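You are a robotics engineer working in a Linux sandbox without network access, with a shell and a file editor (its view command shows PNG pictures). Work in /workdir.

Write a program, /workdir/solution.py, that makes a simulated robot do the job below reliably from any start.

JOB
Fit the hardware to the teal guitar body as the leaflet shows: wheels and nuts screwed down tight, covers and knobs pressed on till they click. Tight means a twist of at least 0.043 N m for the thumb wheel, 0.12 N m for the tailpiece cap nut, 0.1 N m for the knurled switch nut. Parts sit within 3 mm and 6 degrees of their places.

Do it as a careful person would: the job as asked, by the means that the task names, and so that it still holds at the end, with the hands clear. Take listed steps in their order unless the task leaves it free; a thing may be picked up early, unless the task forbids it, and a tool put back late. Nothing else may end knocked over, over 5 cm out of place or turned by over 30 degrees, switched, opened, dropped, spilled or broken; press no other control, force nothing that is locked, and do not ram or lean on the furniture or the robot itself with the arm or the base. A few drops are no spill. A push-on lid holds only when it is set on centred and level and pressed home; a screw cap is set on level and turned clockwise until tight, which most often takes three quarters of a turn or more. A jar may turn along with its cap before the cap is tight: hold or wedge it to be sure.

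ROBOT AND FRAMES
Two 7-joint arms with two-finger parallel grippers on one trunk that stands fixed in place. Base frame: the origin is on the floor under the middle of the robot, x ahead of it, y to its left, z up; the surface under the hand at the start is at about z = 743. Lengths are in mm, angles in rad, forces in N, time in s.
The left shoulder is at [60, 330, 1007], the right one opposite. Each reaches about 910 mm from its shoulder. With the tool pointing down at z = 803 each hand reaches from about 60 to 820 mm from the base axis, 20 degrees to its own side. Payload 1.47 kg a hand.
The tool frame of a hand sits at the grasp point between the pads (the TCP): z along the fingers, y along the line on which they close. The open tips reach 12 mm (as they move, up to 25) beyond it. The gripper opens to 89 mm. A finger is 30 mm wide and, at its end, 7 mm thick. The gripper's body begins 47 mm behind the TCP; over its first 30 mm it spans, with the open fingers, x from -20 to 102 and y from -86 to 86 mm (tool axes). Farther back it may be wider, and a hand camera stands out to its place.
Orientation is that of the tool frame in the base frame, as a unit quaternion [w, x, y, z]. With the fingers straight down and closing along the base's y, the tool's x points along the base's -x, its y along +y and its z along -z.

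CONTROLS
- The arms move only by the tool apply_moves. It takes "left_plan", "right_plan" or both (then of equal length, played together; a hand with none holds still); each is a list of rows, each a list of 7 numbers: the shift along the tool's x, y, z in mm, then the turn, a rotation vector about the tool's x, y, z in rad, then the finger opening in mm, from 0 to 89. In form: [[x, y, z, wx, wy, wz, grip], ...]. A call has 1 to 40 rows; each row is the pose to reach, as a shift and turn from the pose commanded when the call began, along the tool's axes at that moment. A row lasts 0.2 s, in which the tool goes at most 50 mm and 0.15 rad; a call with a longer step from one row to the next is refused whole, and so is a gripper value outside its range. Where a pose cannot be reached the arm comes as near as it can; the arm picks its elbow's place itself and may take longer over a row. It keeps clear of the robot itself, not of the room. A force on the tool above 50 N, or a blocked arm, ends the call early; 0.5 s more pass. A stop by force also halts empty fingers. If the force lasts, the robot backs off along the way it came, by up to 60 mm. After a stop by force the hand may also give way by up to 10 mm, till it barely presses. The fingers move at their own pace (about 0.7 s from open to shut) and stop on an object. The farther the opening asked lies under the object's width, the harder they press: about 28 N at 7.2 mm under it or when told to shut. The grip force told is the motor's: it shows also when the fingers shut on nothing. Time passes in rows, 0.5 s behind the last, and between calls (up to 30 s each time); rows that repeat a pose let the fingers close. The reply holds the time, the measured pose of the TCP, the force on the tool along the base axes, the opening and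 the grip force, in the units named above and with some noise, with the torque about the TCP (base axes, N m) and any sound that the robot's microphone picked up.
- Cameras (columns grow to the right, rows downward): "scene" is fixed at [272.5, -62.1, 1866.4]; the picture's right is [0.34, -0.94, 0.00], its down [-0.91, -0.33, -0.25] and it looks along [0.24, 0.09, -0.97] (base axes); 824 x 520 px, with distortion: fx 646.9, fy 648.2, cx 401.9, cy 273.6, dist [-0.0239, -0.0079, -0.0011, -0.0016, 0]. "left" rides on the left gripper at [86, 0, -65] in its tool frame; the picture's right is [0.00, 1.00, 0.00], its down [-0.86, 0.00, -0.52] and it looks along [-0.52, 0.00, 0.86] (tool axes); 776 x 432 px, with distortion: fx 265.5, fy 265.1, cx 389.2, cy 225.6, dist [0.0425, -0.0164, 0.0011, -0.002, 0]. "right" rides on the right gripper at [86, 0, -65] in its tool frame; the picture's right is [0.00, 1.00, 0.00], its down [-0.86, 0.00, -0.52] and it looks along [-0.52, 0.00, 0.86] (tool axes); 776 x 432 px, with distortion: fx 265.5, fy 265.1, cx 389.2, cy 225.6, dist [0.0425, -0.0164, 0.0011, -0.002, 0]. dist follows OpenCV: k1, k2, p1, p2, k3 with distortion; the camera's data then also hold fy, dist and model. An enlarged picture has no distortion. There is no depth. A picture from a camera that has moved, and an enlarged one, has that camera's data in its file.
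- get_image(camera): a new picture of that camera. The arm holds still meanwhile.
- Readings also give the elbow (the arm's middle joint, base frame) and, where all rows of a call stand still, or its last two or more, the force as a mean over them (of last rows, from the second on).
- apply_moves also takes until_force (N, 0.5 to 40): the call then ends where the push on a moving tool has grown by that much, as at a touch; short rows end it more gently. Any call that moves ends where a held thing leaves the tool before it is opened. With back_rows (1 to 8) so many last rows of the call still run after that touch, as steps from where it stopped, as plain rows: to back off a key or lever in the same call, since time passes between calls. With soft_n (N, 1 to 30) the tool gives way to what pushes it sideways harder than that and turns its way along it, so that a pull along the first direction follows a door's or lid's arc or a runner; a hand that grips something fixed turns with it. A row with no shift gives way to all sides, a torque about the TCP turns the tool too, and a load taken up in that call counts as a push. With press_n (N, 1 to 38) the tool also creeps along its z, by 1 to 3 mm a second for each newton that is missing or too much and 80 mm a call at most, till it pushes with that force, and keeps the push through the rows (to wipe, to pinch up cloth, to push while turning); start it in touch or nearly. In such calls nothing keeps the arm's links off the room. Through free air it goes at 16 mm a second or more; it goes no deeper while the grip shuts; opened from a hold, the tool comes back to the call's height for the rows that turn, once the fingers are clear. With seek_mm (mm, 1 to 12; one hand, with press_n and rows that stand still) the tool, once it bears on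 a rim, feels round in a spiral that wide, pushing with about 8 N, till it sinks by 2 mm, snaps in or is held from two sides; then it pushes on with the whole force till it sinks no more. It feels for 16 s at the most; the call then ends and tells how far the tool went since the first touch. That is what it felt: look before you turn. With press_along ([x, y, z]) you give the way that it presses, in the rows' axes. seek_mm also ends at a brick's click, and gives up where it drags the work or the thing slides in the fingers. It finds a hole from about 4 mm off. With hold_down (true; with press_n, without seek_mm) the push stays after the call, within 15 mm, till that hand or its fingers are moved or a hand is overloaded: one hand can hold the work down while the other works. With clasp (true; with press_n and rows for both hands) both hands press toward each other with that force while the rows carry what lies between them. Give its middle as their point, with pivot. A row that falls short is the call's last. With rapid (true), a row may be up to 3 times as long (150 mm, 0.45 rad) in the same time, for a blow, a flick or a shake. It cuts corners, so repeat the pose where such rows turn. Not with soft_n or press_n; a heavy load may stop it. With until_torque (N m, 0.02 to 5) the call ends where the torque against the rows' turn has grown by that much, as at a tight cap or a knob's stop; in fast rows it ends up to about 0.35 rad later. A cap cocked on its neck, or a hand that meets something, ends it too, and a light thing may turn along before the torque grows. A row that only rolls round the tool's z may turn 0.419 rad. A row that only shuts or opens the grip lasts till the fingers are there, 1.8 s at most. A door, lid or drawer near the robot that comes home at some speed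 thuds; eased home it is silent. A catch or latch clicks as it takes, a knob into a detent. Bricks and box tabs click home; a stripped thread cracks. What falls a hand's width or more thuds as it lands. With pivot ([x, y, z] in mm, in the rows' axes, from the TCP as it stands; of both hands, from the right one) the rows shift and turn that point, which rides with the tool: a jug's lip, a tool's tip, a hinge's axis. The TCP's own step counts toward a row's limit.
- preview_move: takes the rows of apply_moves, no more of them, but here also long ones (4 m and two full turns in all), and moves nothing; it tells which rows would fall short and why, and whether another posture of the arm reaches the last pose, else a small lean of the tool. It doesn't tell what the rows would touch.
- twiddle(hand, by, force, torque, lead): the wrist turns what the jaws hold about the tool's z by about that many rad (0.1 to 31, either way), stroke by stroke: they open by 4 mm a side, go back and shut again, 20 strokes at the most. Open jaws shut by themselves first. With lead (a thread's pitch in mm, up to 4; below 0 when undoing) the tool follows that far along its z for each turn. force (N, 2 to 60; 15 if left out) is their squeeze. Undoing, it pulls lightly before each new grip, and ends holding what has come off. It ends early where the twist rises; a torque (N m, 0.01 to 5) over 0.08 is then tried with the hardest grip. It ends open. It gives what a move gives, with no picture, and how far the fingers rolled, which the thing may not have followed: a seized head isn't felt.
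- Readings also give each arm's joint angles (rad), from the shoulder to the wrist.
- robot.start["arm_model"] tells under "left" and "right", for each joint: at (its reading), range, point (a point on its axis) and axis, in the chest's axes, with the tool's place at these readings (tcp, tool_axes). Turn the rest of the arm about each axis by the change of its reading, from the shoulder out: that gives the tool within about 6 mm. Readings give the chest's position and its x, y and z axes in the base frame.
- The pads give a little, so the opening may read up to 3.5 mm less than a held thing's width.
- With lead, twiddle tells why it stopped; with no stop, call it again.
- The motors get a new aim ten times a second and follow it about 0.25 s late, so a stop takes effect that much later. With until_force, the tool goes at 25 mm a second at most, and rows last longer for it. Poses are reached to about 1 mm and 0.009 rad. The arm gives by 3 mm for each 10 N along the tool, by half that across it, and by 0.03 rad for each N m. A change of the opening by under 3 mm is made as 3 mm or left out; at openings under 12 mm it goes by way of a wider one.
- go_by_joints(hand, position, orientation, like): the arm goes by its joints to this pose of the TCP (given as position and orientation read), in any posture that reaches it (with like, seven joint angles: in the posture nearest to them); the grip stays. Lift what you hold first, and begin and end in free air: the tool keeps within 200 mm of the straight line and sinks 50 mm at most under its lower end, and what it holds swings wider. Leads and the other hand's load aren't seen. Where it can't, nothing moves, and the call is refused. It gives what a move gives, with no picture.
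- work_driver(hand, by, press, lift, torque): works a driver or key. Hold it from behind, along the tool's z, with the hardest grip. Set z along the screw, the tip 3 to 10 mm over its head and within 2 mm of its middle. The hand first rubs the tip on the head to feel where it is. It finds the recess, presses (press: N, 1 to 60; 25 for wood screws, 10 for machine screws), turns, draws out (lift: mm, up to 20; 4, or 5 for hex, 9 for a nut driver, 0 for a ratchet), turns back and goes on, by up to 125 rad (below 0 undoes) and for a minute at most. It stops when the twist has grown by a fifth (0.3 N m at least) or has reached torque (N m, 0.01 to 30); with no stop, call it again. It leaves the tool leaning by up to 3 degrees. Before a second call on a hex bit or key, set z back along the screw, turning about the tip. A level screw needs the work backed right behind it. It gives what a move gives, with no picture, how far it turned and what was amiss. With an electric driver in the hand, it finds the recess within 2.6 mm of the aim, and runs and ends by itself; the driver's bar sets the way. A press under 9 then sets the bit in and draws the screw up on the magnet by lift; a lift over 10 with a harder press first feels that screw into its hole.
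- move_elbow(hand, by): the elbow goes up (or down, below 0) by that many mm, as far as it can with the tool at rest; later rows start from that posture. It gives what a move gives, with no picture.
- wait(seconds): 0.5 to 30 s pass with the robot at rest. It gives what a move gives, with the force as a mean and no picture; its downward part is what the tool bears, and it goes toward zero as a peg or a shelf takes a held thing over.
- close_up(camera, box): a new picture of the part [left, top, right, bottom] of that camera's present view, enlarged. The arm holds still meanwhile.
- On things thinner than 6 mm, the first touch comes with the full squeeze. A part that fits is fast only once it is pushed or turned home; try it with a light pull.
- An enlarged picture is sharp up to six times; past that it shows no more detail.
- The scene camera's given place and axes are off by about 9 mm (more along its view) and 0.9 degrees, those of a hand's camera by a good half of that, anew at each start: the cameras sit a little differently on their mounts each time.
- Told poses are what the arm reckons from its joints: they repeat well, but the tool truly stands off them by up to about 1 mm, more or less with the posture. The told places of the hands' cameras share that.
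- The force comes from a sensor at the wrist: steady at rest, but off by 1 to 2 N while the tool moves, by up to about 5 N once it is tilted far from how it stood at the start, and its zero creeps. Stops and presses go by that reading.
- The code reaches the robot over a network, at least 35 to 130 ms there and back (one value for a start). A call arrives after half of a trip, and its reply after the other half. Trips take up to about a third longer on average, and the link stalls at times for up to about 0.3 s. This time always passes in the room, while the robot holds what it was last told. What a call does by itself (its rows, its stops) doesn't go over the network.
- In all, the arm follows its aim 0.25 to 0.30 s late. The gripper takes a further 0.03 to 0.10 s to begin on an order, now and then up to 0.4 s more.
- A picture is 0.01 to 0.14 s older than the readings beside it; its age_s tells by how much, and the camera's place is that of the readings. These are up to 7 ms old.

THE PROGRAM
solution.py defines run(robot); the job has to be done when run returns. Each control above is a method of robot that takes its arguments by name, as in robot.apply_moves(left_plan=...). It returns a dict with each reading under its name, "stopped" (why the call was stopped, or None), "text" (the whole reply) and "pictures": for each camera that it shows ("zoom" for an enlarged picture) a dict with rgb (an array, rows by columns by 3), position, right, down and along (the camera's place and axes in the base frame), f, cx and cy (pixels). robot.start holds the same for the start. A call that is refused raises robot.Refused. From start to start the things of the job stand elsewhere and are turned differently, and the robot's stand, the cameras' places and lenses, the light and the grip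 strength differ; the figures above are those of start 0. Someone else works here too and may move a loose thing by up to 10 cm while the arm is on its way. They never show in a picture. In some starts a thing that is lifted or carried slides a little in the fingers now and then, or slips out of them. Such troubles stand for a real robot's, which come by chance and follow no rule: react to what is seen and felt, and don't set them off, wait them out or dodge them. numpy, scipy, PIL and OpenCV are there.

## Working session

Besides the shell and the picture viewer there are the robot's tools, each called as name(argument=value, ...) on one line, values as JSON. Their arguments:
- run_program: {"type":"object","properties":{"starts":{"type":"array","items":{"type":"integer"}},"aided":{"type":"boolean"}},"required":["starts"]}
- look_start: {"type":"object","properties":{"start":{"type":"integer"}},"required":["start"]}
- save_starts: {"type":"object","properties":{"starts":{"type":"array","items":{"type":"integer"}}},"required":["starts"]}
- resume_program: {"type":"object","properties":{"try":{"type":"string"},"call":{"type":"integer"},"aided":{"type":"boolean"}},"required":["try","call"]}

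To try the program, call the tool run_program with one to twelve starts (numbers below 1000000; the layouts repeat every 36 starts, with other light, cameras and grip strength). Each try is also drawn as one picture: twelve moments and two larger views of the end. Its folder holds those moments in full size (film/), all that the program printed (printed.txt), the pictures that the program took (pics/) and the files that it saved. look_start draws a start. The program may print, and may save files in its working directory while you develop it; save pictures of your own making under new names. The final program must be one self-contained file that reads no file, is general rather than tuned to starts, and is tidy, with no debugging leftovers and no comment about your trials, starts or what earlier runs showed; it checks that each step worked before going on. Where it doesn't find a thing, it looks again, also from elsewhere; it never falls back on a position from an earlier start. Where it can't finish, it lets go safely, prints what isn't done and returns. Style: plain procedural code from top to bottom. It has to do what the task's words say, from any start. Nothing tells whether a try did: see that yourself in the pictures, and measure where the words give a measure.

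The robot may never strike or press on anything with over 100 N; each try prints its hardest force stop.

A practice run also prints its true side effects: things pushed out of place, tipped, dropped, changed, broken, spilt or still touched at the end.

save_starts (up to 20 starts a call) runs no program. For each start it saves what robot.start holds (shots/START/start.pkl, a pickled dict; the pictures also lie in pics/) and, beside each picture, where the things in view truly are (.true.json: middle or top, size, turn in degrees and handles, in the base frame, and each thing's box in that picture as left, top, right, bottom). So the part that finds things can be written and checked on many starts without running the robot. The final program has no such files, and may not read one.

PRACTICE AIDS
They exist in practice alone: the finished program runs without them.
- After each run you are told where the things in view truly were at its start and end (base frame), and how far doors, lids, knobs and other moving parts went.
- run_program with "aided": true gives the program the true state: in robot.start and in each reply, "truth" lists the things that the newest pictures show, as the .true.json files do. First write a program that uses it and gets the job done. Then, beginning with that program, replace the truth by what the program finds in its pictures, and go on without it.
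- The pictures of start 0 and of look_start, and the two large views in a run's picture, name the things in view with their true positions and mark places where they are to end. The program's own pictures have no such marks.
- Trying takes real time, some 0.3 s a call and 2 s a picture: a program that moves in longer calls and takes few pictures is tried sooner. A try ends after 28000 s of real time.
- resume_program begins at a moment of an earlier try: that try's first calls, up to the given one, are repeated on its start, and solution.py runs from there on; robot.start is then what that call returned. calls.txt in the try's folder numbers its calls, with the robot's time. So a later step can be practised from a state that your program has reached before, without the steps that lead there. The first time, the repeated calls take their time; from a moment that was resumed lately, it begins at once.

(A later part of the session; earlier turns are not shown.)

resume_program(try="runs/015_start0", call=52, aided=true)

```text
start 0: the program ran to its end; ended at 78 s after 6 calls; force stops 0; side effects: none; picture: runs/017_start0/film.png
truly, at the start (base frame, mm): saddle bridge middle [675.0, 356.0, 746.0], turned -106.0 degrees; tailpiece middle [629.0, 266.0, 746.0], turned -143.0 degrees; switch ring middle [543.0, 283.0, 756.0], turned -97.0 degrees; soapbar pickup middle [354.0, -321.0, 751.0], turned -94.0 degrees; soapbar pickup middle [491.0, -335.0, 751.0], turned -102.0 degrees; knurled switch nut middle [537.0, 233.0, 756.0], turned -97.0 degrees; soapbar cover middle [556.0, 380.0, 747.0], turned -77.0 degrees; thumb wheel middle [697.0, 200.0, 743.0], turned 56.0 degrees; tailpiece cap nut middle [391.0, 240.0, 747.0], turned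 170.0 degrees; soapbar cover middle [678.0, -356.0, 747.0], turned -79.0 degrees; thumb wheel middle [297.0, -65.0, 743.0], turned -63.0 degrees; tailpiece cap nut middle [759.0, 183.0, 747.0], turned 177.0 degrees; gold knob middle [434.0, 370.0, 747.0], turned 65.0 degrees; black knob middle [383.0, 291.0, 747.0], turned -74.0 degrees; gold knob middle [333.0, 271.0, 747.0], turned -149.0 degrees; black knob middle [322.0, 335.0, 747.0], turned 23.0 degrees
truly, at the end (base frame, mm): saddle bridge middle [675.0, 356.0, 746.0], turned -106.0 degrees; tailpiece middle [629.0, 266.0, 746.0], turned -143.0 degrees; switch ring middle [543.0, 283.0, 756.0], turned -97.0 degrees; soapbar pickup middle [354.0, -321.0, 751.0], turned -94.0 degrees; soapbar pickup middle [491.0, -335.0, 751.0], turned -102.0 degrees; knurled switch nut middle [537.0, 233.0, 756.0], turned -97.0 degrees; soapbar cover middle [556.0, 380.0, 747.0], turned -77.0 degrees; thumb wheel middle [697.0, 200.0, 743.0], turned 56.0 degrees; tailpiece cap nut middle [391.0, 240.0, 747.0], turned 170.0 degrees; soapbar cover middle [678.0, -356.0, 747.0], turned -79.0 degrees; thumb wheel middle [297.0, -65.0, 743.0], turned -63.0 degrees; tailpiece cap nut middle [759.0, 183.0, 747.0], turned 177.0 degrees; gold knob middle [434.0, 370.0, 747.0], turned 65.0 degrees; black knob middle [383.0, 291.0, 747.0], turned -74.0 degrees; gold knob middle [333.0, 271.0, 747.0], turned -149.0 degrees; black knob middle [322.0, 335.0, 747.0], turned 23.0 degrees
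{'name': 'saddle bridge', 'centre': [675.0, 356.0, 746.0], 'size': [13.0, 88.0, 12.0], 'yaw': -106.0, 'tilt': 0, 'foot_top_z': [740.0, 752.0]}, {'name': 'tailpiece', 'centre': [629.0, 266.0, 746.0], 'size': [18.0, 102.0, 12.0], 'yaw': -143.0, 'tilt': 0, 'foot_top_z': [740.0, 752.0]}, {'name': 'switch ring', 'centre': [543.0, 283.0, 756.0], 'size': [33.0, 33.0, 2.0], 'yaw': -97.0, 'tilt': 0, 'foot_top_z': [755.0, 757.0]}, {'name': 'soapbar pickup', 'centre': [354.0, -321.0, 751.0], 'size': [35.0, 85.0, 22.0], 'yaw': -94.0, 'tilt': 0, 'foot_top_z': [740.0, 762.0]}, {'name': 'soapbar pickup', 'centre': [491.0, -335.0, 751.0], 'size': [35.0, 85.0, 22.0], 'yaw': -102.0, 'tilt': 0, 'foot_top_z': [740.0, 762.0]}, {'name': 'knurled switch nut', 'centre': [537.0, 233.0, 756.0], 'size': [20.0, 20.0, 6.0], 'yaw': -97.0, 'tilt': 0, 'foot_top_z': [753.0, 759.0]}, {'name': 'soapbar cover', 'centre': [556.0, 380.0, 747.0], 'size': [35.0, 86.0, 14.0], 'yaw': -77.0, 'tilt': 0, 'foot_top_z': [740.0, 754.0]}, {'name': 'thumb wheel', 'centre': [697.0, 200.0, 743.0], 'size': [19.0, 19.0, 7.0], 'yaw': 56.0, 'tilt': 0, 'foot_top_z': [740.0, 747.0]}, {'name': 'tailpiece cap nut', 'centre': [391.0, 240.0, 747.0], 'size': [17.0, 17.0, 15.0], 'yaw': 170.0, 'tilt': 0, 'foot_top_z': [740.0, 755.0]}, {'name': 'soapbar cover', 'centre': [678.0, -356.0, 747.0], 'size': [35.0, 86.0, 14.0], 'yaw': -79.0, 'tilt': 0, 'foot_top_z': [740.0, 754.0]}, {'name': 'thumb wheel', 'centre': [297.0, -65.0, 743.0], 'size': [19.0, 19.0, 7.0], 'yaw': -63.0, 'tilt': 0, 'foot_top_z': [740.0, 747.0]}, {'name': 'tailpiece cap nut', 'centre': [759.0, 183.0, 747.0], 'size': [17.0, 17.0, 15.0], 'yaw': 177.0, 'tilt': 0, 'foot_top_z': [740.0, 755.0]}, {'name': 'gold knob', 'centre': [434.0, 370.0, 747.0], 'size': [25.0, 25.0, 14.0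], 'yaw': 65.0, 'tilt': 0, 'foot_top_z': [740.0, 754.0]}, {'name': 'black knob', 'centre': [383.0, 291.0, 747.0], 'size': [25.0, 25.0, 14.0], 'yaw': -74.0, 'tilt': 0, 'foot_top_z': [740.0, 754.0]}, {'name': 'gold knob', 'centre': [333.0, 271.0, 747.0], 'size': [25.0, 25.0, 14.0], 'yaw': -149.0, 'tilt': 0, 'foot_top_z': [740.0, 754.0]}, {'name': 'black knob', 'centre': [322.0, 335.0, 747.0], 'size': [25.0, 25.0, 14.0], 'yaw': 23.0, 'tilt': 0, 'foot_top_z': [740.0, 754.0]}]}
up 76.6 [421.3, 184.5, 975.5] [32.0, 406.0, 1292.9] [0.925, -0.424, -0.45, 2.424, -0.335, 0.991, 0.613] None
up 77.5 [421.3, 184.5, 975.5] [32.0, 406.0, 1292.9] [0.927, -0.426, -0.452, 2.424, -0.335, 0.991, 0.613] None
```

```bash
cd /workdir && ls && wc -l p*.py && cat mk && head -c 3000 runs/017_start0/printed.txt
```

```text
__pycache__
cal0.py
cal1.py
cal2.py
cal3.py
dev.py
dims.py
dv.py
e1.py
e2.py
e3.py
e4.py
e5.py
e6.py
e7.py
e8.py
e9.py
geo.py
lay.py
log.py
mk
outl.py
outl2.py
p1.py
p2.py
p3.py
p4.py
p9.py
pics
runs
sh.py
shots
solution.py
start0
t1.py
tmp
tools.py
  227 p1.py
  214 p2.py
  269 p3.py
   97 p4.py
   14 p9.py
  821 total
#!/bin/bash
cd /workdir; cat p1.py p2.py p3.py p4.py $(ls p5.py p6.py p7.py 2>/dev/null) p9.py "$@" > solution.py && python3 -m py_compile solution.py
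blocked 74.4 [421.2, 184.5, 975.3] [44.1, 425.0, 1288.0] [1.093, -0.464, -0.595, 2.417, -0.421, 1.021, 0.681] stopped in row 15 (left hand): the arm was blocked (forearm on something outside); the commanded pose is now the measured one
w 75.4 [421.3, 184.4, 975.5] [44.2, 426.1, 1288.1] [1.093, -0.464, -0.597, 2.417, -0.422, 1.021, 0.682] None
{'stopped': None, 'text': 'every row is in reach', 'every row is in reach': '', 'truth': [{'name': 'saddle bridge', 'centre': [675.0, 356.0, 746.0], 'size': [13.0, 88.0, 12.0], 'yaw': -106.0, 'tilt': 0, 'foot_top_z': [740.0, 752.0]}, {'name': 'tailpiece', 'centre': [629.0, 266.0, 746.0], 'size': [18.0, 102.0, 12.0], 'yaw': -143.0, 'tilt': 0, 'foot_top_z': [740.0, 752.0]}, {'name': 'switch ring', 'centre': [543.0, 283.0, 756.0], 'size': [33.0, 33.0, 2.0], 'yaw': -97.0, 'tilt': 0, 'foot_top_z': [755.0, 757.0]}, {'name': 'soapbar pickup', 'centre': [354.0, -321.0, 751.0], 'size': [35.0, 85.0, 22.0], 'yaw': -94.0, 'tilt': 0, 'foot_top_z': [740.0, 762.0]}, {'name': 'soapbar pickup', 'centre': [491.0, -335.0, 751.0], 'size': [35.0, 85.0, 22.0], 'yaw': -102.0, 'tilt': 0, 'foot_top_z': [740.0, 762.0]}, {'name': 'knurled switch nut', 'centre': [537.0, 233.0, 756.0], 'size': [20.0, 20.0, 6.0], 'yaw': -97.0, 'tilt': 0, 'foot_top_z': [753.0, 759.0]}, {'name': 'soapbar cover', 'centre': [556.0, 380.0, 747.0], 'size': [35.0, 86.0, 14.0], 'yaw': -77.0, 'tilt': 0, 'foot_top_z': [740.0, 754.0]}, {'name': 'thumb wheel', 'centre': [697.0, 200.0, 743.0], 'size': [19.0, 19.0, 7.0], 'yaw': 56.0, 'tilt': 0, 'foot_top_z': [740.0, 747.0]}, {'name': 'tailpiece cap nut', 'centre': [391.0, 240.0, 747.0], 'size': [17.0, 17.0, 15.0], 'yaw': 170.0, 'tilt': 0, 'foot_top_z': [740.0, 755.0]}, {'name': 'soapbar cover', 'centre': [678.0, -356.0, 747.0], 'size': [35.0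, 86.0, 14.0], 'yaw': -79.0, 'tilt': 0, 'foot_top_z': [740.0, 754.0]}, {'name': 'thumb wheel', 'centre': [297.0, -65.0, 743.0], 'size': [19.0, 19.0, 7.0], 'yaw': -63.0, 'tilt': 0, 'foot_top_z': [740.0, 747.0]}, {'name': 'tailpiece cap nut', 'centre': [759.0, 183.0, 747.0], 'size': [17.0, 17.0, 15.0], 'yaw': 177.0, 'tilt': 0, 'foot_top_z': [740.0, 755.0]}, {'name': 'gold knob', 'centre': [434.0, 370.0, 747.0], 'size': [25.0, 25.0, 14.0], 'yaw': 65.0, 'tilt': 0, 'foot_top_z': [740.0, 754.0]}, {'name': 'black knob', 'centre': [383.0, 291.0, 747.0], 'size': [25.0, 25.0, 14.0], 'yaw': -74.0, 'tilt': 0, 'foot_top_z': [740.0, 754.0]}, {'name': 'gold knob', 'centre': [333.0, 271.0, 747.0], 'size': [25.0, 25.0, 14.0], 'yaw': -149.0, 'tilt': 0, 'foot_top_z': [740.0, 754.0]}, {'name': 'black knob', 'centre': [322.0, 335.0, 747.0], 'size': [25.0, 25.0, 14.0], 'yaw': 23.0, 'tilt': 0, 'foot_top_z': [740.0, 754.0]}]}
up 76.6 [421.3, 184.5, 975.5] [32.0, 406.0, 1292.9] [0.925, -0.424, -0.45, 2.424, -0.335, 0.991, 0.613] None
up 77.5 [421.3, 184.5, 975.5] [32.0, 406.0, 1292.9] [0.927, -0.426, -0.452, 2.424, -0.335, 0.991, 0.613] None
```

```bash
cd /workdir && cat p1.py
```

```text
"""Fit the hardware to the teal guitar body, in the leaflet's order.

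Every thing is a small edge model. The hand cameras find it by matching that model, first in a
picture flattened onto the table, then in close-ups. Poses are 4 x 4 matrices; mm, rad, N.
"""
from types import SimpleNamespace as Bag

import cv2
import numpy as np
from numpy.linalg import inv, norm
from scipy import fft
from scipy.optimize import least_squares
from scipy.spatial.transform import Rotation

UP = np.array([0.0, 0.0, 1.0])


# ---------------------------------------------------------------- geometry

def unit(v):
    return v / np.maximum(norm(v, axis=-1, keepdims=True), 1e-12)


def wrap(angle):
    return (angle + np.pi) % (2 * np.pi) - np.pi


def frame(place=(0, 0, 0), turn=(0, 0, 0)):
    T = np.eye(4)
    T[:3, :3] = Rotation.from_rotvec(turn).as_matrix()
    T[:3, 3] = place
    return T


def level(place, yaw=0.0):
    return frame(place, (0, 0, yaw))


def shifted(T, by):
    return frame(by) @ T


def apply(T, points):
    return np.asarray(points, float) @ T[:3, :3].T + T[:3, 3]


def turn_of(R):
    return Rotation.from_matrix(R[:3, :3]).as_rotvec()


def yaw_of(T):
    return np.arctan2(-T[0, 1], T[1, 1])


def tilt_of(T):
    return np.arccos(min(1.0, abs(T[2, 2])))


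def apart(A, B):
    """Distance between two poses, seen from above."""
    return norm(A[:2, 3] - B[:2, 3])


def circle(radius=1.0, corners=32):
    a = np.arange(corners) * 2 * np.pi / corners
    return radius * np.c_[np.cos(a), np.sin(a)]


def oblong(length, width, corner=0.0):
    out = []
    for k, (sx, sy) in enumerate([(1, 1), (-1, 1), (-1, -1), (1, -1)]):
        for a in (k + np.linspace(0, 1, 5 if corner else 1)) * np.pi / 2:
            out.append([sx * (length / 2 - corner) + corner * np.cos(a),
                        sy * (width / 2 - corner) + corner * np.sin(a)])
    return np.array(out)


# ---------------------------------------------------------------- edge models
# A shape has edge samples (point, direction, the normals of the two faces that meet there, and
# whether the edge is a crease or shows only as a silhouette) and convex solids that hide things.

def samples(a, b, face1, face2, crease, spacing):
    n = max(1, round(norm(b - a) / spacing))
    return [[*(a + (b - a) * (i + 0.5) / n), *unit(b - a), *face1, *face2, crease] for i in range(n)]


def loft(outline, levels, at=(0, 0), rims=None, spacing=2.0):
    """An outline swept upward through (scale, z) levels; rims lists the levels with a clear edge."""
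    rings = [np.c_[outline * scale + at, np.full(len(outline), z)] for scale, z in levels]
    n = len(outline)
    edges, solids, faces = [], [], [np.tile(-UP, (n, 1))]
    for low, high in zip(rings, rings[1:]):
        side = unit(np.cross(np.roll(low, -1, 0) - low, high - low))
        faces.append(side)
        solids.append(np.r_[np.c_[side, (side * low).sum(1)], [[0, 0, 1, high[0, 2]], [0, 0, -1, -low[0, 2]]]])
        for i in range(n):
            edges += samples(low[i], high[i], side[i - 1], side[i], False, spacing)
    faces.append(np.tile(UP, (n, 1)))
    for k in range(len(rings)) if rims is None else rims:
        for i in range(n):
            edges += samples(rings[k][i], rings[k][(i + 1) % n], faces[k][i], faces[k + 1][i], True, spacing)
    return Bag(edges=np.array(edges), solids=solids)


def turned(levels, at=(0, 0), rims=None):
    return loft(circle(corners=32 if levels[0][0] > 5 else 16), levels, at, rims)


def block(length, width, bottom, top, at=(0, 0), corner=0.0, rims=None, spacing=2.0):
    return loft(oblong(length, width, corner), [(1, bottom), (1, top)], at, rims, spacing)


def mark(outline, z, at=(0, 0), spacing=2.0):
    """A line drawn on a level face, or the mouth of a hole in it."""
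    ring = np.c_[outline + at, np.full(len(outline), z)]
    edges = [e for a, b in zip(ring, np.roll(ring, -1, 0)) for e in samples(a, b, UP, UP, True, spacing)]
    return Bag(edges=np.array(edges), solids=[])


def hole(radius, z, at=(0, 0)):
    return mark(circle(radius, 32 if radius > 5 else 16), z, at)


def joined(*shapes):
    return Bag(edges=np.concatenate([s.edges for s in shapes]), solids=[p for s in shapes for p in s.solids])


def carried(shape, T):
    edges = shape.edges.copy()
    edges[:, :12] = (edges[:, :12].reshape(-1, 4, 3) @ T[:3, :3].T).reshape(-1, 12)
    edges[:, :3] += T[:3, 3]
    normals = [s[:, :3] @ T[:3, :3].T for s in shape.solids]
    return Bag(edges=edges, solids=[np.c_[n, s[:, 3] + n @ T[:3, 3]] for n, s in zip(normals, shape.solids)])


# ---------------------------------------------------------------- the things of the job
# A part's origin is the middle of its underside, with x along its length.

STRINGS = np.arange(6) - 2.5
KNOB = joined(turned([(12.5, 0), (12.45, 12.4), (10.2, 14.1)], rims=(0, 1)), hole(7.05, 14.1))
PARTS = {
    "thumb wheel": Bag(
        length=19, width=19, height=7, face=7,
        shape=joined(turned([(9.3, 3), (9.3, 7)]), hole(2.2, 7))),
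    "saddle bridge": Bag(
        length=88, width=13, height=11.5, face=9.5,
        shape=joined(block(87.6, 12.8, 0, 8.8), hole(2.57, 8.8, (-37, 0)), hole(2.57, 8.8, (37, 0)),
                     *[block(9.3, 4.4, 8.8, 11.1, (10.25 * k, 0), rims=(1,)) for k in STRINGS])),
    "tailpiece": Bag(
        length=102, width=18, height=12, face=4.8,
        shape=joined(block(101.9, 17.9, 0, 4.8), hole(4.65, 4.8, (-41, 0)), hole(4.65, 4.8, (41, 0)),
                     Bag(edges=np.zeros((0, 13)), solids=block(61, 12, 4.8, 10.5).solids))),
    "cap nut": Bag(
        length=17, width=17, height=15, face=13,
        shape=turned([(8.4, 0), (8.5, 13)])),
    "switch ring": Bag(
        length=33, width=33, height=1.7, face=1.7,
        shape=joined(turned([(16.55, 0), (16.55, 1.7)], rims=(1,)), hole(6.38, 1.7))),
    "switch nut": Bag(
        length=19.5, width=19.5, height=6.1, face=6.1,
        shape=joined(turned([(9.55, 0), (9.55, 6.1)], rims=(1,)), hole(6.3, 6.1))),
    "pickup": Bag(
        length=85, width=35, height=23, face=21.5,
        shape=joined(Bag(edges=np.zeros((0, 13)), solids=block(84, 34, 0, 8).solids),
                     block(80.1, 29, 19.7, 20.7, rims=(1,)), *[hole(2.35, 23, (10 * k, 0)) for k in STRINGS])),
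    "cover": Bag(
        length=86, width=35.2, height=14, face=14,
        shape=joined(block(86, 35.2, 0, 14, corner=5), *[hole(2.44, 14, (10 * k, 0)) for k in STRINGS])),
    "gold knob": Bag(length=25, width=25, height=14.1, face=13.3, shape=KNOB),
    "black knob": Bag(length=25, width=25, height=14.1, face=13.3, shape=KNOB),
}

# The body's origin is the middle of the bridge cavity's mouth, with y toward the tail.
BODY_HEIGHT = 45.4
OUTLINE = np.array([
    (0, 231), (-45, 229), (-89, 220), (-120, 201), (-140, 178), (-153, 150), (-160, 112), (-157, 80),
    (-145, 52), (-127, 25), (-108, -3), (-100, -30), (-104, -58), (-118, -92), (-126, -125), (-120, -148),
    (-104, -161), (-88, -158), (-75, -139), (-60, -129), (-45, -133), (-39, -150), (-37, -172), (-28, -185),
    (0, -188), (28, -185), (37, -172), (41, -153), (52, -147), (68, -152), (77, -172), (84, -193),
    (98, -197), (115, -191), (126, -170), (130, -143), (125, -112), (106, -63), (103, -40), (115, -7),
    (130, 15), (146, 42), (156, 68), (160, 100), (158, 126), (150, 158), (131, 188), (100, 208), (67, 222)], float)
POSTS = [(-37, 53), (37, 53)]
STUDS = [(-41, 105), (41, 105)]
POTS = [(-72, 186), (-107, 148), (-118, 99), (-105, 50)]
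CAVITIES = [(0, 0), (0, -90)]
SWITCH = (82, -94)
FITTINGS = {
    **{at: turned([(2, 0), (2, 6.7), (1.7, 6.9), (1.7, 17.8), (0.7, 19)], at, (0, 2, 3, 4)) for at in POSTS},
    **{at: joined(turned([(7.2, 0), (7.2, 1.6), (6.4, 2.3)], at, (1,)),
                  turned([(4, 2.3), (4, 13.2), (3, 16)], at, (2,))) for at in STUDS},
    **{at: joined(loft(circle(corners=6), [(6.8, 0), (6.8, 1.25), (6.13, 2.3)], at, (1,)),
                  turned([(3, 2.3), (3, 10.3), (1.87, 11.6)], at, (1,))) for at in POTS},
    **{at: mark(oblong(85.9, 35.6), 0, at) for at in CAVITIES},
    SWITCH: joined(turned([(6, 0), (6, 6.8), (4.5, 8.5)], SWITCH, (1, 2)),
                   turned([(2, 8.5), (2, 14), (3.5, 24), (3.5, 28.4), (1.5, 30)], SWITCH, (3,))),
}
NECK_POCKET = mark(oblong(54, 45), 0, (0, -153.5))

MAT = Bag(length=343, width=469, height=3, shape=mark(oblong(343, 469), 3, spacing=8))
BOARD = Bag(length=118, width=98, height=8, shape=mark(oblong(118, 98), 8, spacing=3))
PEGS = [(x, y) for x in (-42, -4.3, 4.3, 42) for y in (-26.3, 26.3)]
LEAFLET = Bag(width=423, height=301, lean=0.51)


# ---------------------------------------------------------------- the gripper

def tip_reach(opening):
    """How far the finger tips reach beyond the TCP; they swing on 55 mm links."""
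    return np.sqrt(55 ** 2 - (opening / 2 - 8.935) ** 2) - 30.04


def gripper_boxes(opening):
    """Boxes (x0, x1, y0, y1, z0, z1) in the tool frame: both fingers first, then hand, camera and wrist."""
    y, tip = opening / 2, tip_reach(opening)
    finger = [(-12.5, 12.5, y, y + 7, tip - 43, tip), (-16, 16, y, y + 7, tip - 43, tip - 2.5),
              (-8, 8, y, y + 13, tip - 43, tip - 9), (-10, 10, y, y + 24, tip - 58, tip - 40),
              (-12, 12, y, y + 42, tip - 100, tip - 56)]
    mirrored = [(x0, x1, -y1, -y0, z0, z1) for x0, x1, y0, y1, z0, z1 in finger]
    return finger + mirrored + [(-26, 26, -48, 48, -120, -47), (-52, -26, -20, 20, -120, -63),
                                (26, 106, -18, 18, -100, -47), (-55, 55, -55, 55, -270, -120)]


def finger_solids(tool, opening):
    """The fingers, a little fat, as they hide things from their hand's camera."""
    boxes = [block(x1 - x0 + 1, y1 - y0 + 0.6, z0, z1 + 0.5, ((x0 + x1) / 2, (y0 + y1) / 2), spacing=99)
             for x0, x1, y0, y1, z0, z1 in gripper_boxes(opening)[:10]]
    return carried(joined(*boxes), tool).solids
```

```bash
cd /workdir && cat p2.py
```

```text
# ---------------------------------------------------------------- pictures

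def view_of(picture, mount=np.eye(4)):
    """A picture made ready for matching. mount corrects the camera's told pose."""
    rgb, f = picture["rgb"], picture["f"]
    if "dist" in picture:
        K = np.array([[f, 0, picture["cx"]], [0, picture["fy"], picture["cy"]], [0, 0, 1]])
        square = K.copy()
        square[1, 1] = f
        rgb = cv2.undistort(rgb, K, np.array(picture["dist"]), None, square)
    told = frame(picture["position"], turn_of(np.c_[picture["right"], picture["down"], picture["along"]]))
    tones = cv2.GaussianBlur(np.sqrt(rgb.astype(np.float32) + 8), (0, 0), 1.0 if f > 400 else 0.7)
    return Bag(rgb=rgb, tones=tones, told=told, camera=told @ mount, f=f, blockers=[],
               centre=np.array([picture["cx"], picture["cy"]]), size=np.array(rgb.shape[1::-1]))


def project(view, points):
    q = apply(inv(view.camera), points)
    return q[..., :2] / np.maximum(q[..., 2:], 1.0) * view.f + view.centre


def in_picture(view, pixels, border=5):
    return ((pixels > border) & (pixels < view.size - border)).all(-1)


def sample(image, pixels):
    pixels = np.clip(pixels, -9999, 9999).astype(np.float32)
    return cv2.remap(image, pixels[..., 0], pixels[..., 1], cv2.INTER_LINEAR, borderMode=cv2.BORDER_REPLICATE)


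def hidden(points, eye, solids):
    out = np.zeros(len(points), bool)
    for planes in solids:
        gap = planes[:, 3] - 0.05 - points @ planes[:, :3].T
        rate = (eye - points) @ planes[:, :3].T
        t = gap / np.where(abs(rate) < 1e-9, 1e-9, rate)
        out |= np.where(rate < 0, t, 0).max(1) < np.where(rate >= 0, t, 1).min(1).clip(max=1)
    return out


def seen_edges(view, shape, T):
    """The edge samples of a shape at T that show in the view, in the shape's own frame."""
    edges, eye = shape.edges, apply(inv(T), view.camera[:3, 3])
    ray = eye - edges[:, :3]
    front1, front2 = (ray * edges[:, 6:9]).sum(1) > 0, (ray * edges[:, 9:12]).sum(1) > 0
    edges = edges[np.where(edges[:, 12] > 0, front1 | front2, front1 ^ front2)]
    edges = edges[in_picture(view, project(view, apply(T, edges[:, :3])))]
    edges = edges[~hidden(edges[:, :3], eye, shape.solids)]
    return edges[~hidden(apply(T, edges[:, :3]), view.camera[:3, 3], view.blockers)]


def upper(edges):
    """Which samples border a face that looks upward. Those show best, also on bright metal."""
    return np.maximum(edges[:, 8], edges[:, 11]) > 0.4


def outline_in(view, edges, T):
    """Pixels and picture normals of edge samples."""
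    pixels = project(view, apply(T, edges[:, :3]))
    along = unit(project(view, apply(T, edges[:, :3] + 0.1 * edges[:, 3:6])) - pixels)
    return pixels, along[:, ::-1] * [1, -1]


def nearest_edges(view, pixels, normals, reach):
    """For each pixel: how far along its normal the likeliest picture edge lies, and a weight for it."""
    steps = np.arange(-reach - 1, reach + 1.01, 0.5)
    line = pixels[:, None] + steps[None, :, None] * normals[:, None]
    sideways = normals[:, None, ::-1] * [1, -1]
    profile = sum(sample(view.tones, line + k * sideways) for k in (-1.5, 0, 1.5)) / 3
    slope, steps = norm(profile[:, 2:] - profile[:, :-2], axis=2), steps[1:-1]
    middle = slope[:, 1:-1]
    peak = (middle >= slope[:, :-2]) & (middle > slope[:, 2:])
    k = np.argmax(peak * np.sqrt(middle) * np.exp(-0.7 * (steps[1:-1] / reach) ** 2), 1) + 1
    i = np.arange(len(pixels))
    a, b, c = slope[i, k - 1], slope[i, k], slope[i, k + 1]
    offset = steps[k] + np.clip(0.25 * (a - c) / np.minimum(a - 2 * b + c, -1e-6), -0.5, 0.5)
    return offset, np.clip((b * peak[i, k - 1] - 0.1) / 0.25, 0, 1)


def edge_field(tones, blur):
    """Edge direction as a doubled angle (so dark-to-light equals light-to-dark), of length 1 where clear."""
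    gx, gy = cv2.Scharr(tones, -1, 1, 0, scale=1 / 32), cv2.Scharr(tones, -1, 0, 1, scale=1 / 32)
    xx, yy, xy = (cv2.GaussianBlur((a * b).sum(2), (0, 0), blur) for a, b in ((gx, gx), (gy, gy), (gx, gy)))
    return ((xx - yy + 2j * xy) / (xx + yy + 0.05 / blur)).astype(np.complex64)


# ---------------------------------------------------------------- matching

def flattened(view, z, box, cell):
    """The picture laid onto the plane at z (rows along x, columns along y), and where it is valid."""
    x, y = np.meshgrid(np.arange(box[0], box[1], cell), np.arange(box[2], box[3], cell), indexing="ij")
    points = np.stack([x, y, np.full(x.shape, z)], -1)
    pixels = project(view, points)
    coarse = points[::4, ::4]
    blocked = hidden(coarse.reshape(-1, 3), view.camera[:3, 3], view.blockers).reshape(coarse.shape[:2])
    blocked = cv2.resize(cv2.dilate(blocked.astype(np.uint8), np.ones((3, 3))), x.shape[::-1])
    return Bag(view=view, z=z, origin=points[0, 0, :2], cell=cell, pixels=pixels,
               valid=in_picture(view, pixels, 3) & (blocked == 0))


def spectrum_of(flat):
    if not hasattr(flat, "spectrum"):
        field = edge_field(sample(flat.view.tones, flat.pixels), 0.8) * flat.valid
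        flat.spectrum = fft.fft2(field, [fft.next_fast_len(n + 40) for n in field.shape])
    return flat.spectrum


def candidates(flat, shape, face, yaws, count, least):
    """Poses at which the shape's upper edges, lying face above the plane, match best."""
    spectrum, eye = spectrum_of(flat), flat.view.camera[:3, 3]
    grow = (eye[2] - flat.z) / (eye[2] - flat.z - face)
    edges = shape.edges[upper(shape.edges) & (abs(shape.edges[:, 2] - face) < 2)]
    rows, columns = flat.valid.shape
    best, best_yaw = np.zeros((rows, columns), np.float32), np.zeros((rows, columns))
    for yaw in yaws:
        spin = np.exp(1j * yaw)
        at = (edges[:, 0] + 1j * edges[:, 1]) * spin * grow / flat.cell
        kernel = np.zeros(spectrum.shape, np.complex64)
        np.add.at(kernel, (np.rint(at.real).astype(int) % kernel.shape[0], np.rint(at.imag).astype(int) % kernel.shape[1]),
                  np.conj((edges[:, 3] + 1j * edges[:, 4]) * spin) ** 2 / len(edges))
        score = fft.ifft2(spectrum * np.conj(fft.fft2(kernel))).real[:rows, :columns]
        best_yaw[score > best] = yaw
        best = np.maximum(best, score)
    window = 2 * round(6 / flat.cell) + 1
    peaks = np.argwhere((best > least) & (best == cv2.dilate(best, np.ones((window, window)))))
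    found = []
    for i, j in sorted(peaks, key=lambda p: -best[p[0], p[1]])[:count]:
        place = eye[:2] + (flat.origin + flat.cell * np.array([i, j]) - eye[:2]) / grow
        found.append((float(best[i, j]), level((*place, flat.z), best_yaw[i, j])))
    return found


def best_of(view, shape, poses, blur):
    """The pose, of many alike, at which the shape's upper edges match the picture best."""
    middle = poses[len(poses) // 2]
    edges = seen_edges(view, shape, middle)
    edges = edges[upper(edges)]
    if len(edges) < 8:
        return middle
    edges = edges[::1 + len(edges) // 150]
    normals = outline_in(view, edges, middle)[1]
    field = edge_field(view.tones, blur)
    pixels = project(view, edges[:, :3] @ poses[:, :3, :3].transpose(0, 2, 1) + poses[:, None, :3, 3])
    inside = in_picture(view, pixels)
    pixels = np.where(inside[..., None], pixels, 0).round().astype(int)
    match = (field[pixels[..., 1], pixels[..., 0]] * (normals[:, 0] - 1j * normals[:, 1]) ** 2).real
    return poses[np.argmax((match * inside).sum(1))]


def equations(view, edges, T, reach):
    """Picture misfit of the edges, its weights, and its derivatives by T's and the camera's own small motions."""
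    pixels, normals = outline_in(view, edges, T)
    offset, weight = nearest_edges(view, pixels, normals, reach)
    to_camera = inv(view.camera) @ T
    q = apply(to_camera, edges[:, :3])
    by_point = np.c_[normals, -(normals * q[:, :2]).sum(1) / q[:, 2]] * view.f / q[:, 2:]
    by_shift = by_point @ to_camera[:3, :3]
    return offset, weight, np.c_[by_shift, np.cross(edges[:, :3], by_shift), -by_point, -np.cross(q, by_point)]


def fit(views, shape, T, slack, reaches, expected=None, mount_slack=None):
    """Settle T on the edges of the views, searching them within each of reaches (mm) in turn.

    slack (mm and rad, in the shape's axes) tells how far T may well lie from expected. With mount_slack the
    camera's mount is settled too, and the views' cameras are corrected.
    """
    expected = T if expected is None else expected
    stiffness = 1 / np.r_[slack, [1e-6] * 6 if mount_slack is None else mount_slack] ** 2
    for k, reach in enumerate(reaches):
        if k % 3 == 0:
            shown = [seen_edges(view, shape, T) for view in views]
        rows, spreads = [], []
        for view, edges in zip(views, shown):
            if len(edges):
                pixels = max(2.5, reach * view.f / np.median(apply(inv(view.camera) @ T, edges[:, :3])[:, 2]))
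                rows.append(equations(view, edges, T, pixels))
                spreads.append(np.full(len(edges), max(0.7, pixels / 5)))
        if not rows:
            break
        offset, weight, slopes = (np.concatenate(column) for column in zip(*rows))
        spread = np.concatenate(spreads)
        strays = [inv(expected) @ T, inv(views[0].told) @ views[0].camera]
        stray = np.concatenate([np.r_[S[:3, 3], turn_of(S)] for S in strays])
        if mount_slack is None:
            stray[6:] = 0
        step = np.zeros(12)
        for width in (4, 3, 2, 1.5, 1, 1, 1):
            w = weight / (1 + ((offset - slopes @ step) / (spread * width)) ** 2) / 2.5 ** 2
            step = np.linalg.solve(slopes.T @ (slopes * w[:, None]) + np.diag(stiffness),
                                   slopes.T @ (w * offset) - stiffness * stray)
        T = T @ frame(step[:3], step[3:6])
        if mount_slack is not None:
            for view in views:
                view.camera = view.camera @ frame(step[6:9], step[9:])
    return T


def agreement(view, shape, T):
    """The share of the shape's upper edges in view that lie on picture edges, and how many are in view."""
    edges = seen_edges(view, shape, T)
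    edges = edges[upper(edges)]
    if len(edges) < 8:
        return 0.0, 0
    pixels, normals = outline_in(view, edges, T)
    tolerance = max(1.0, 0.25 * view.f / norm(view.camera[:3, 3] - T[:3, 3]))
    offset, weight = nearest_edges(view, pixels, normals, 1.5 * tolerance + 1)
    return float(np.mean(weight * (abs(offset) < tolerance))), len(edges)


def colour_at(view, T, points):
    pixels = project(view, apply(T, points))
    return np.median(sample(view.rgb, pixels[None])[0], axis=0).astype(float)
```

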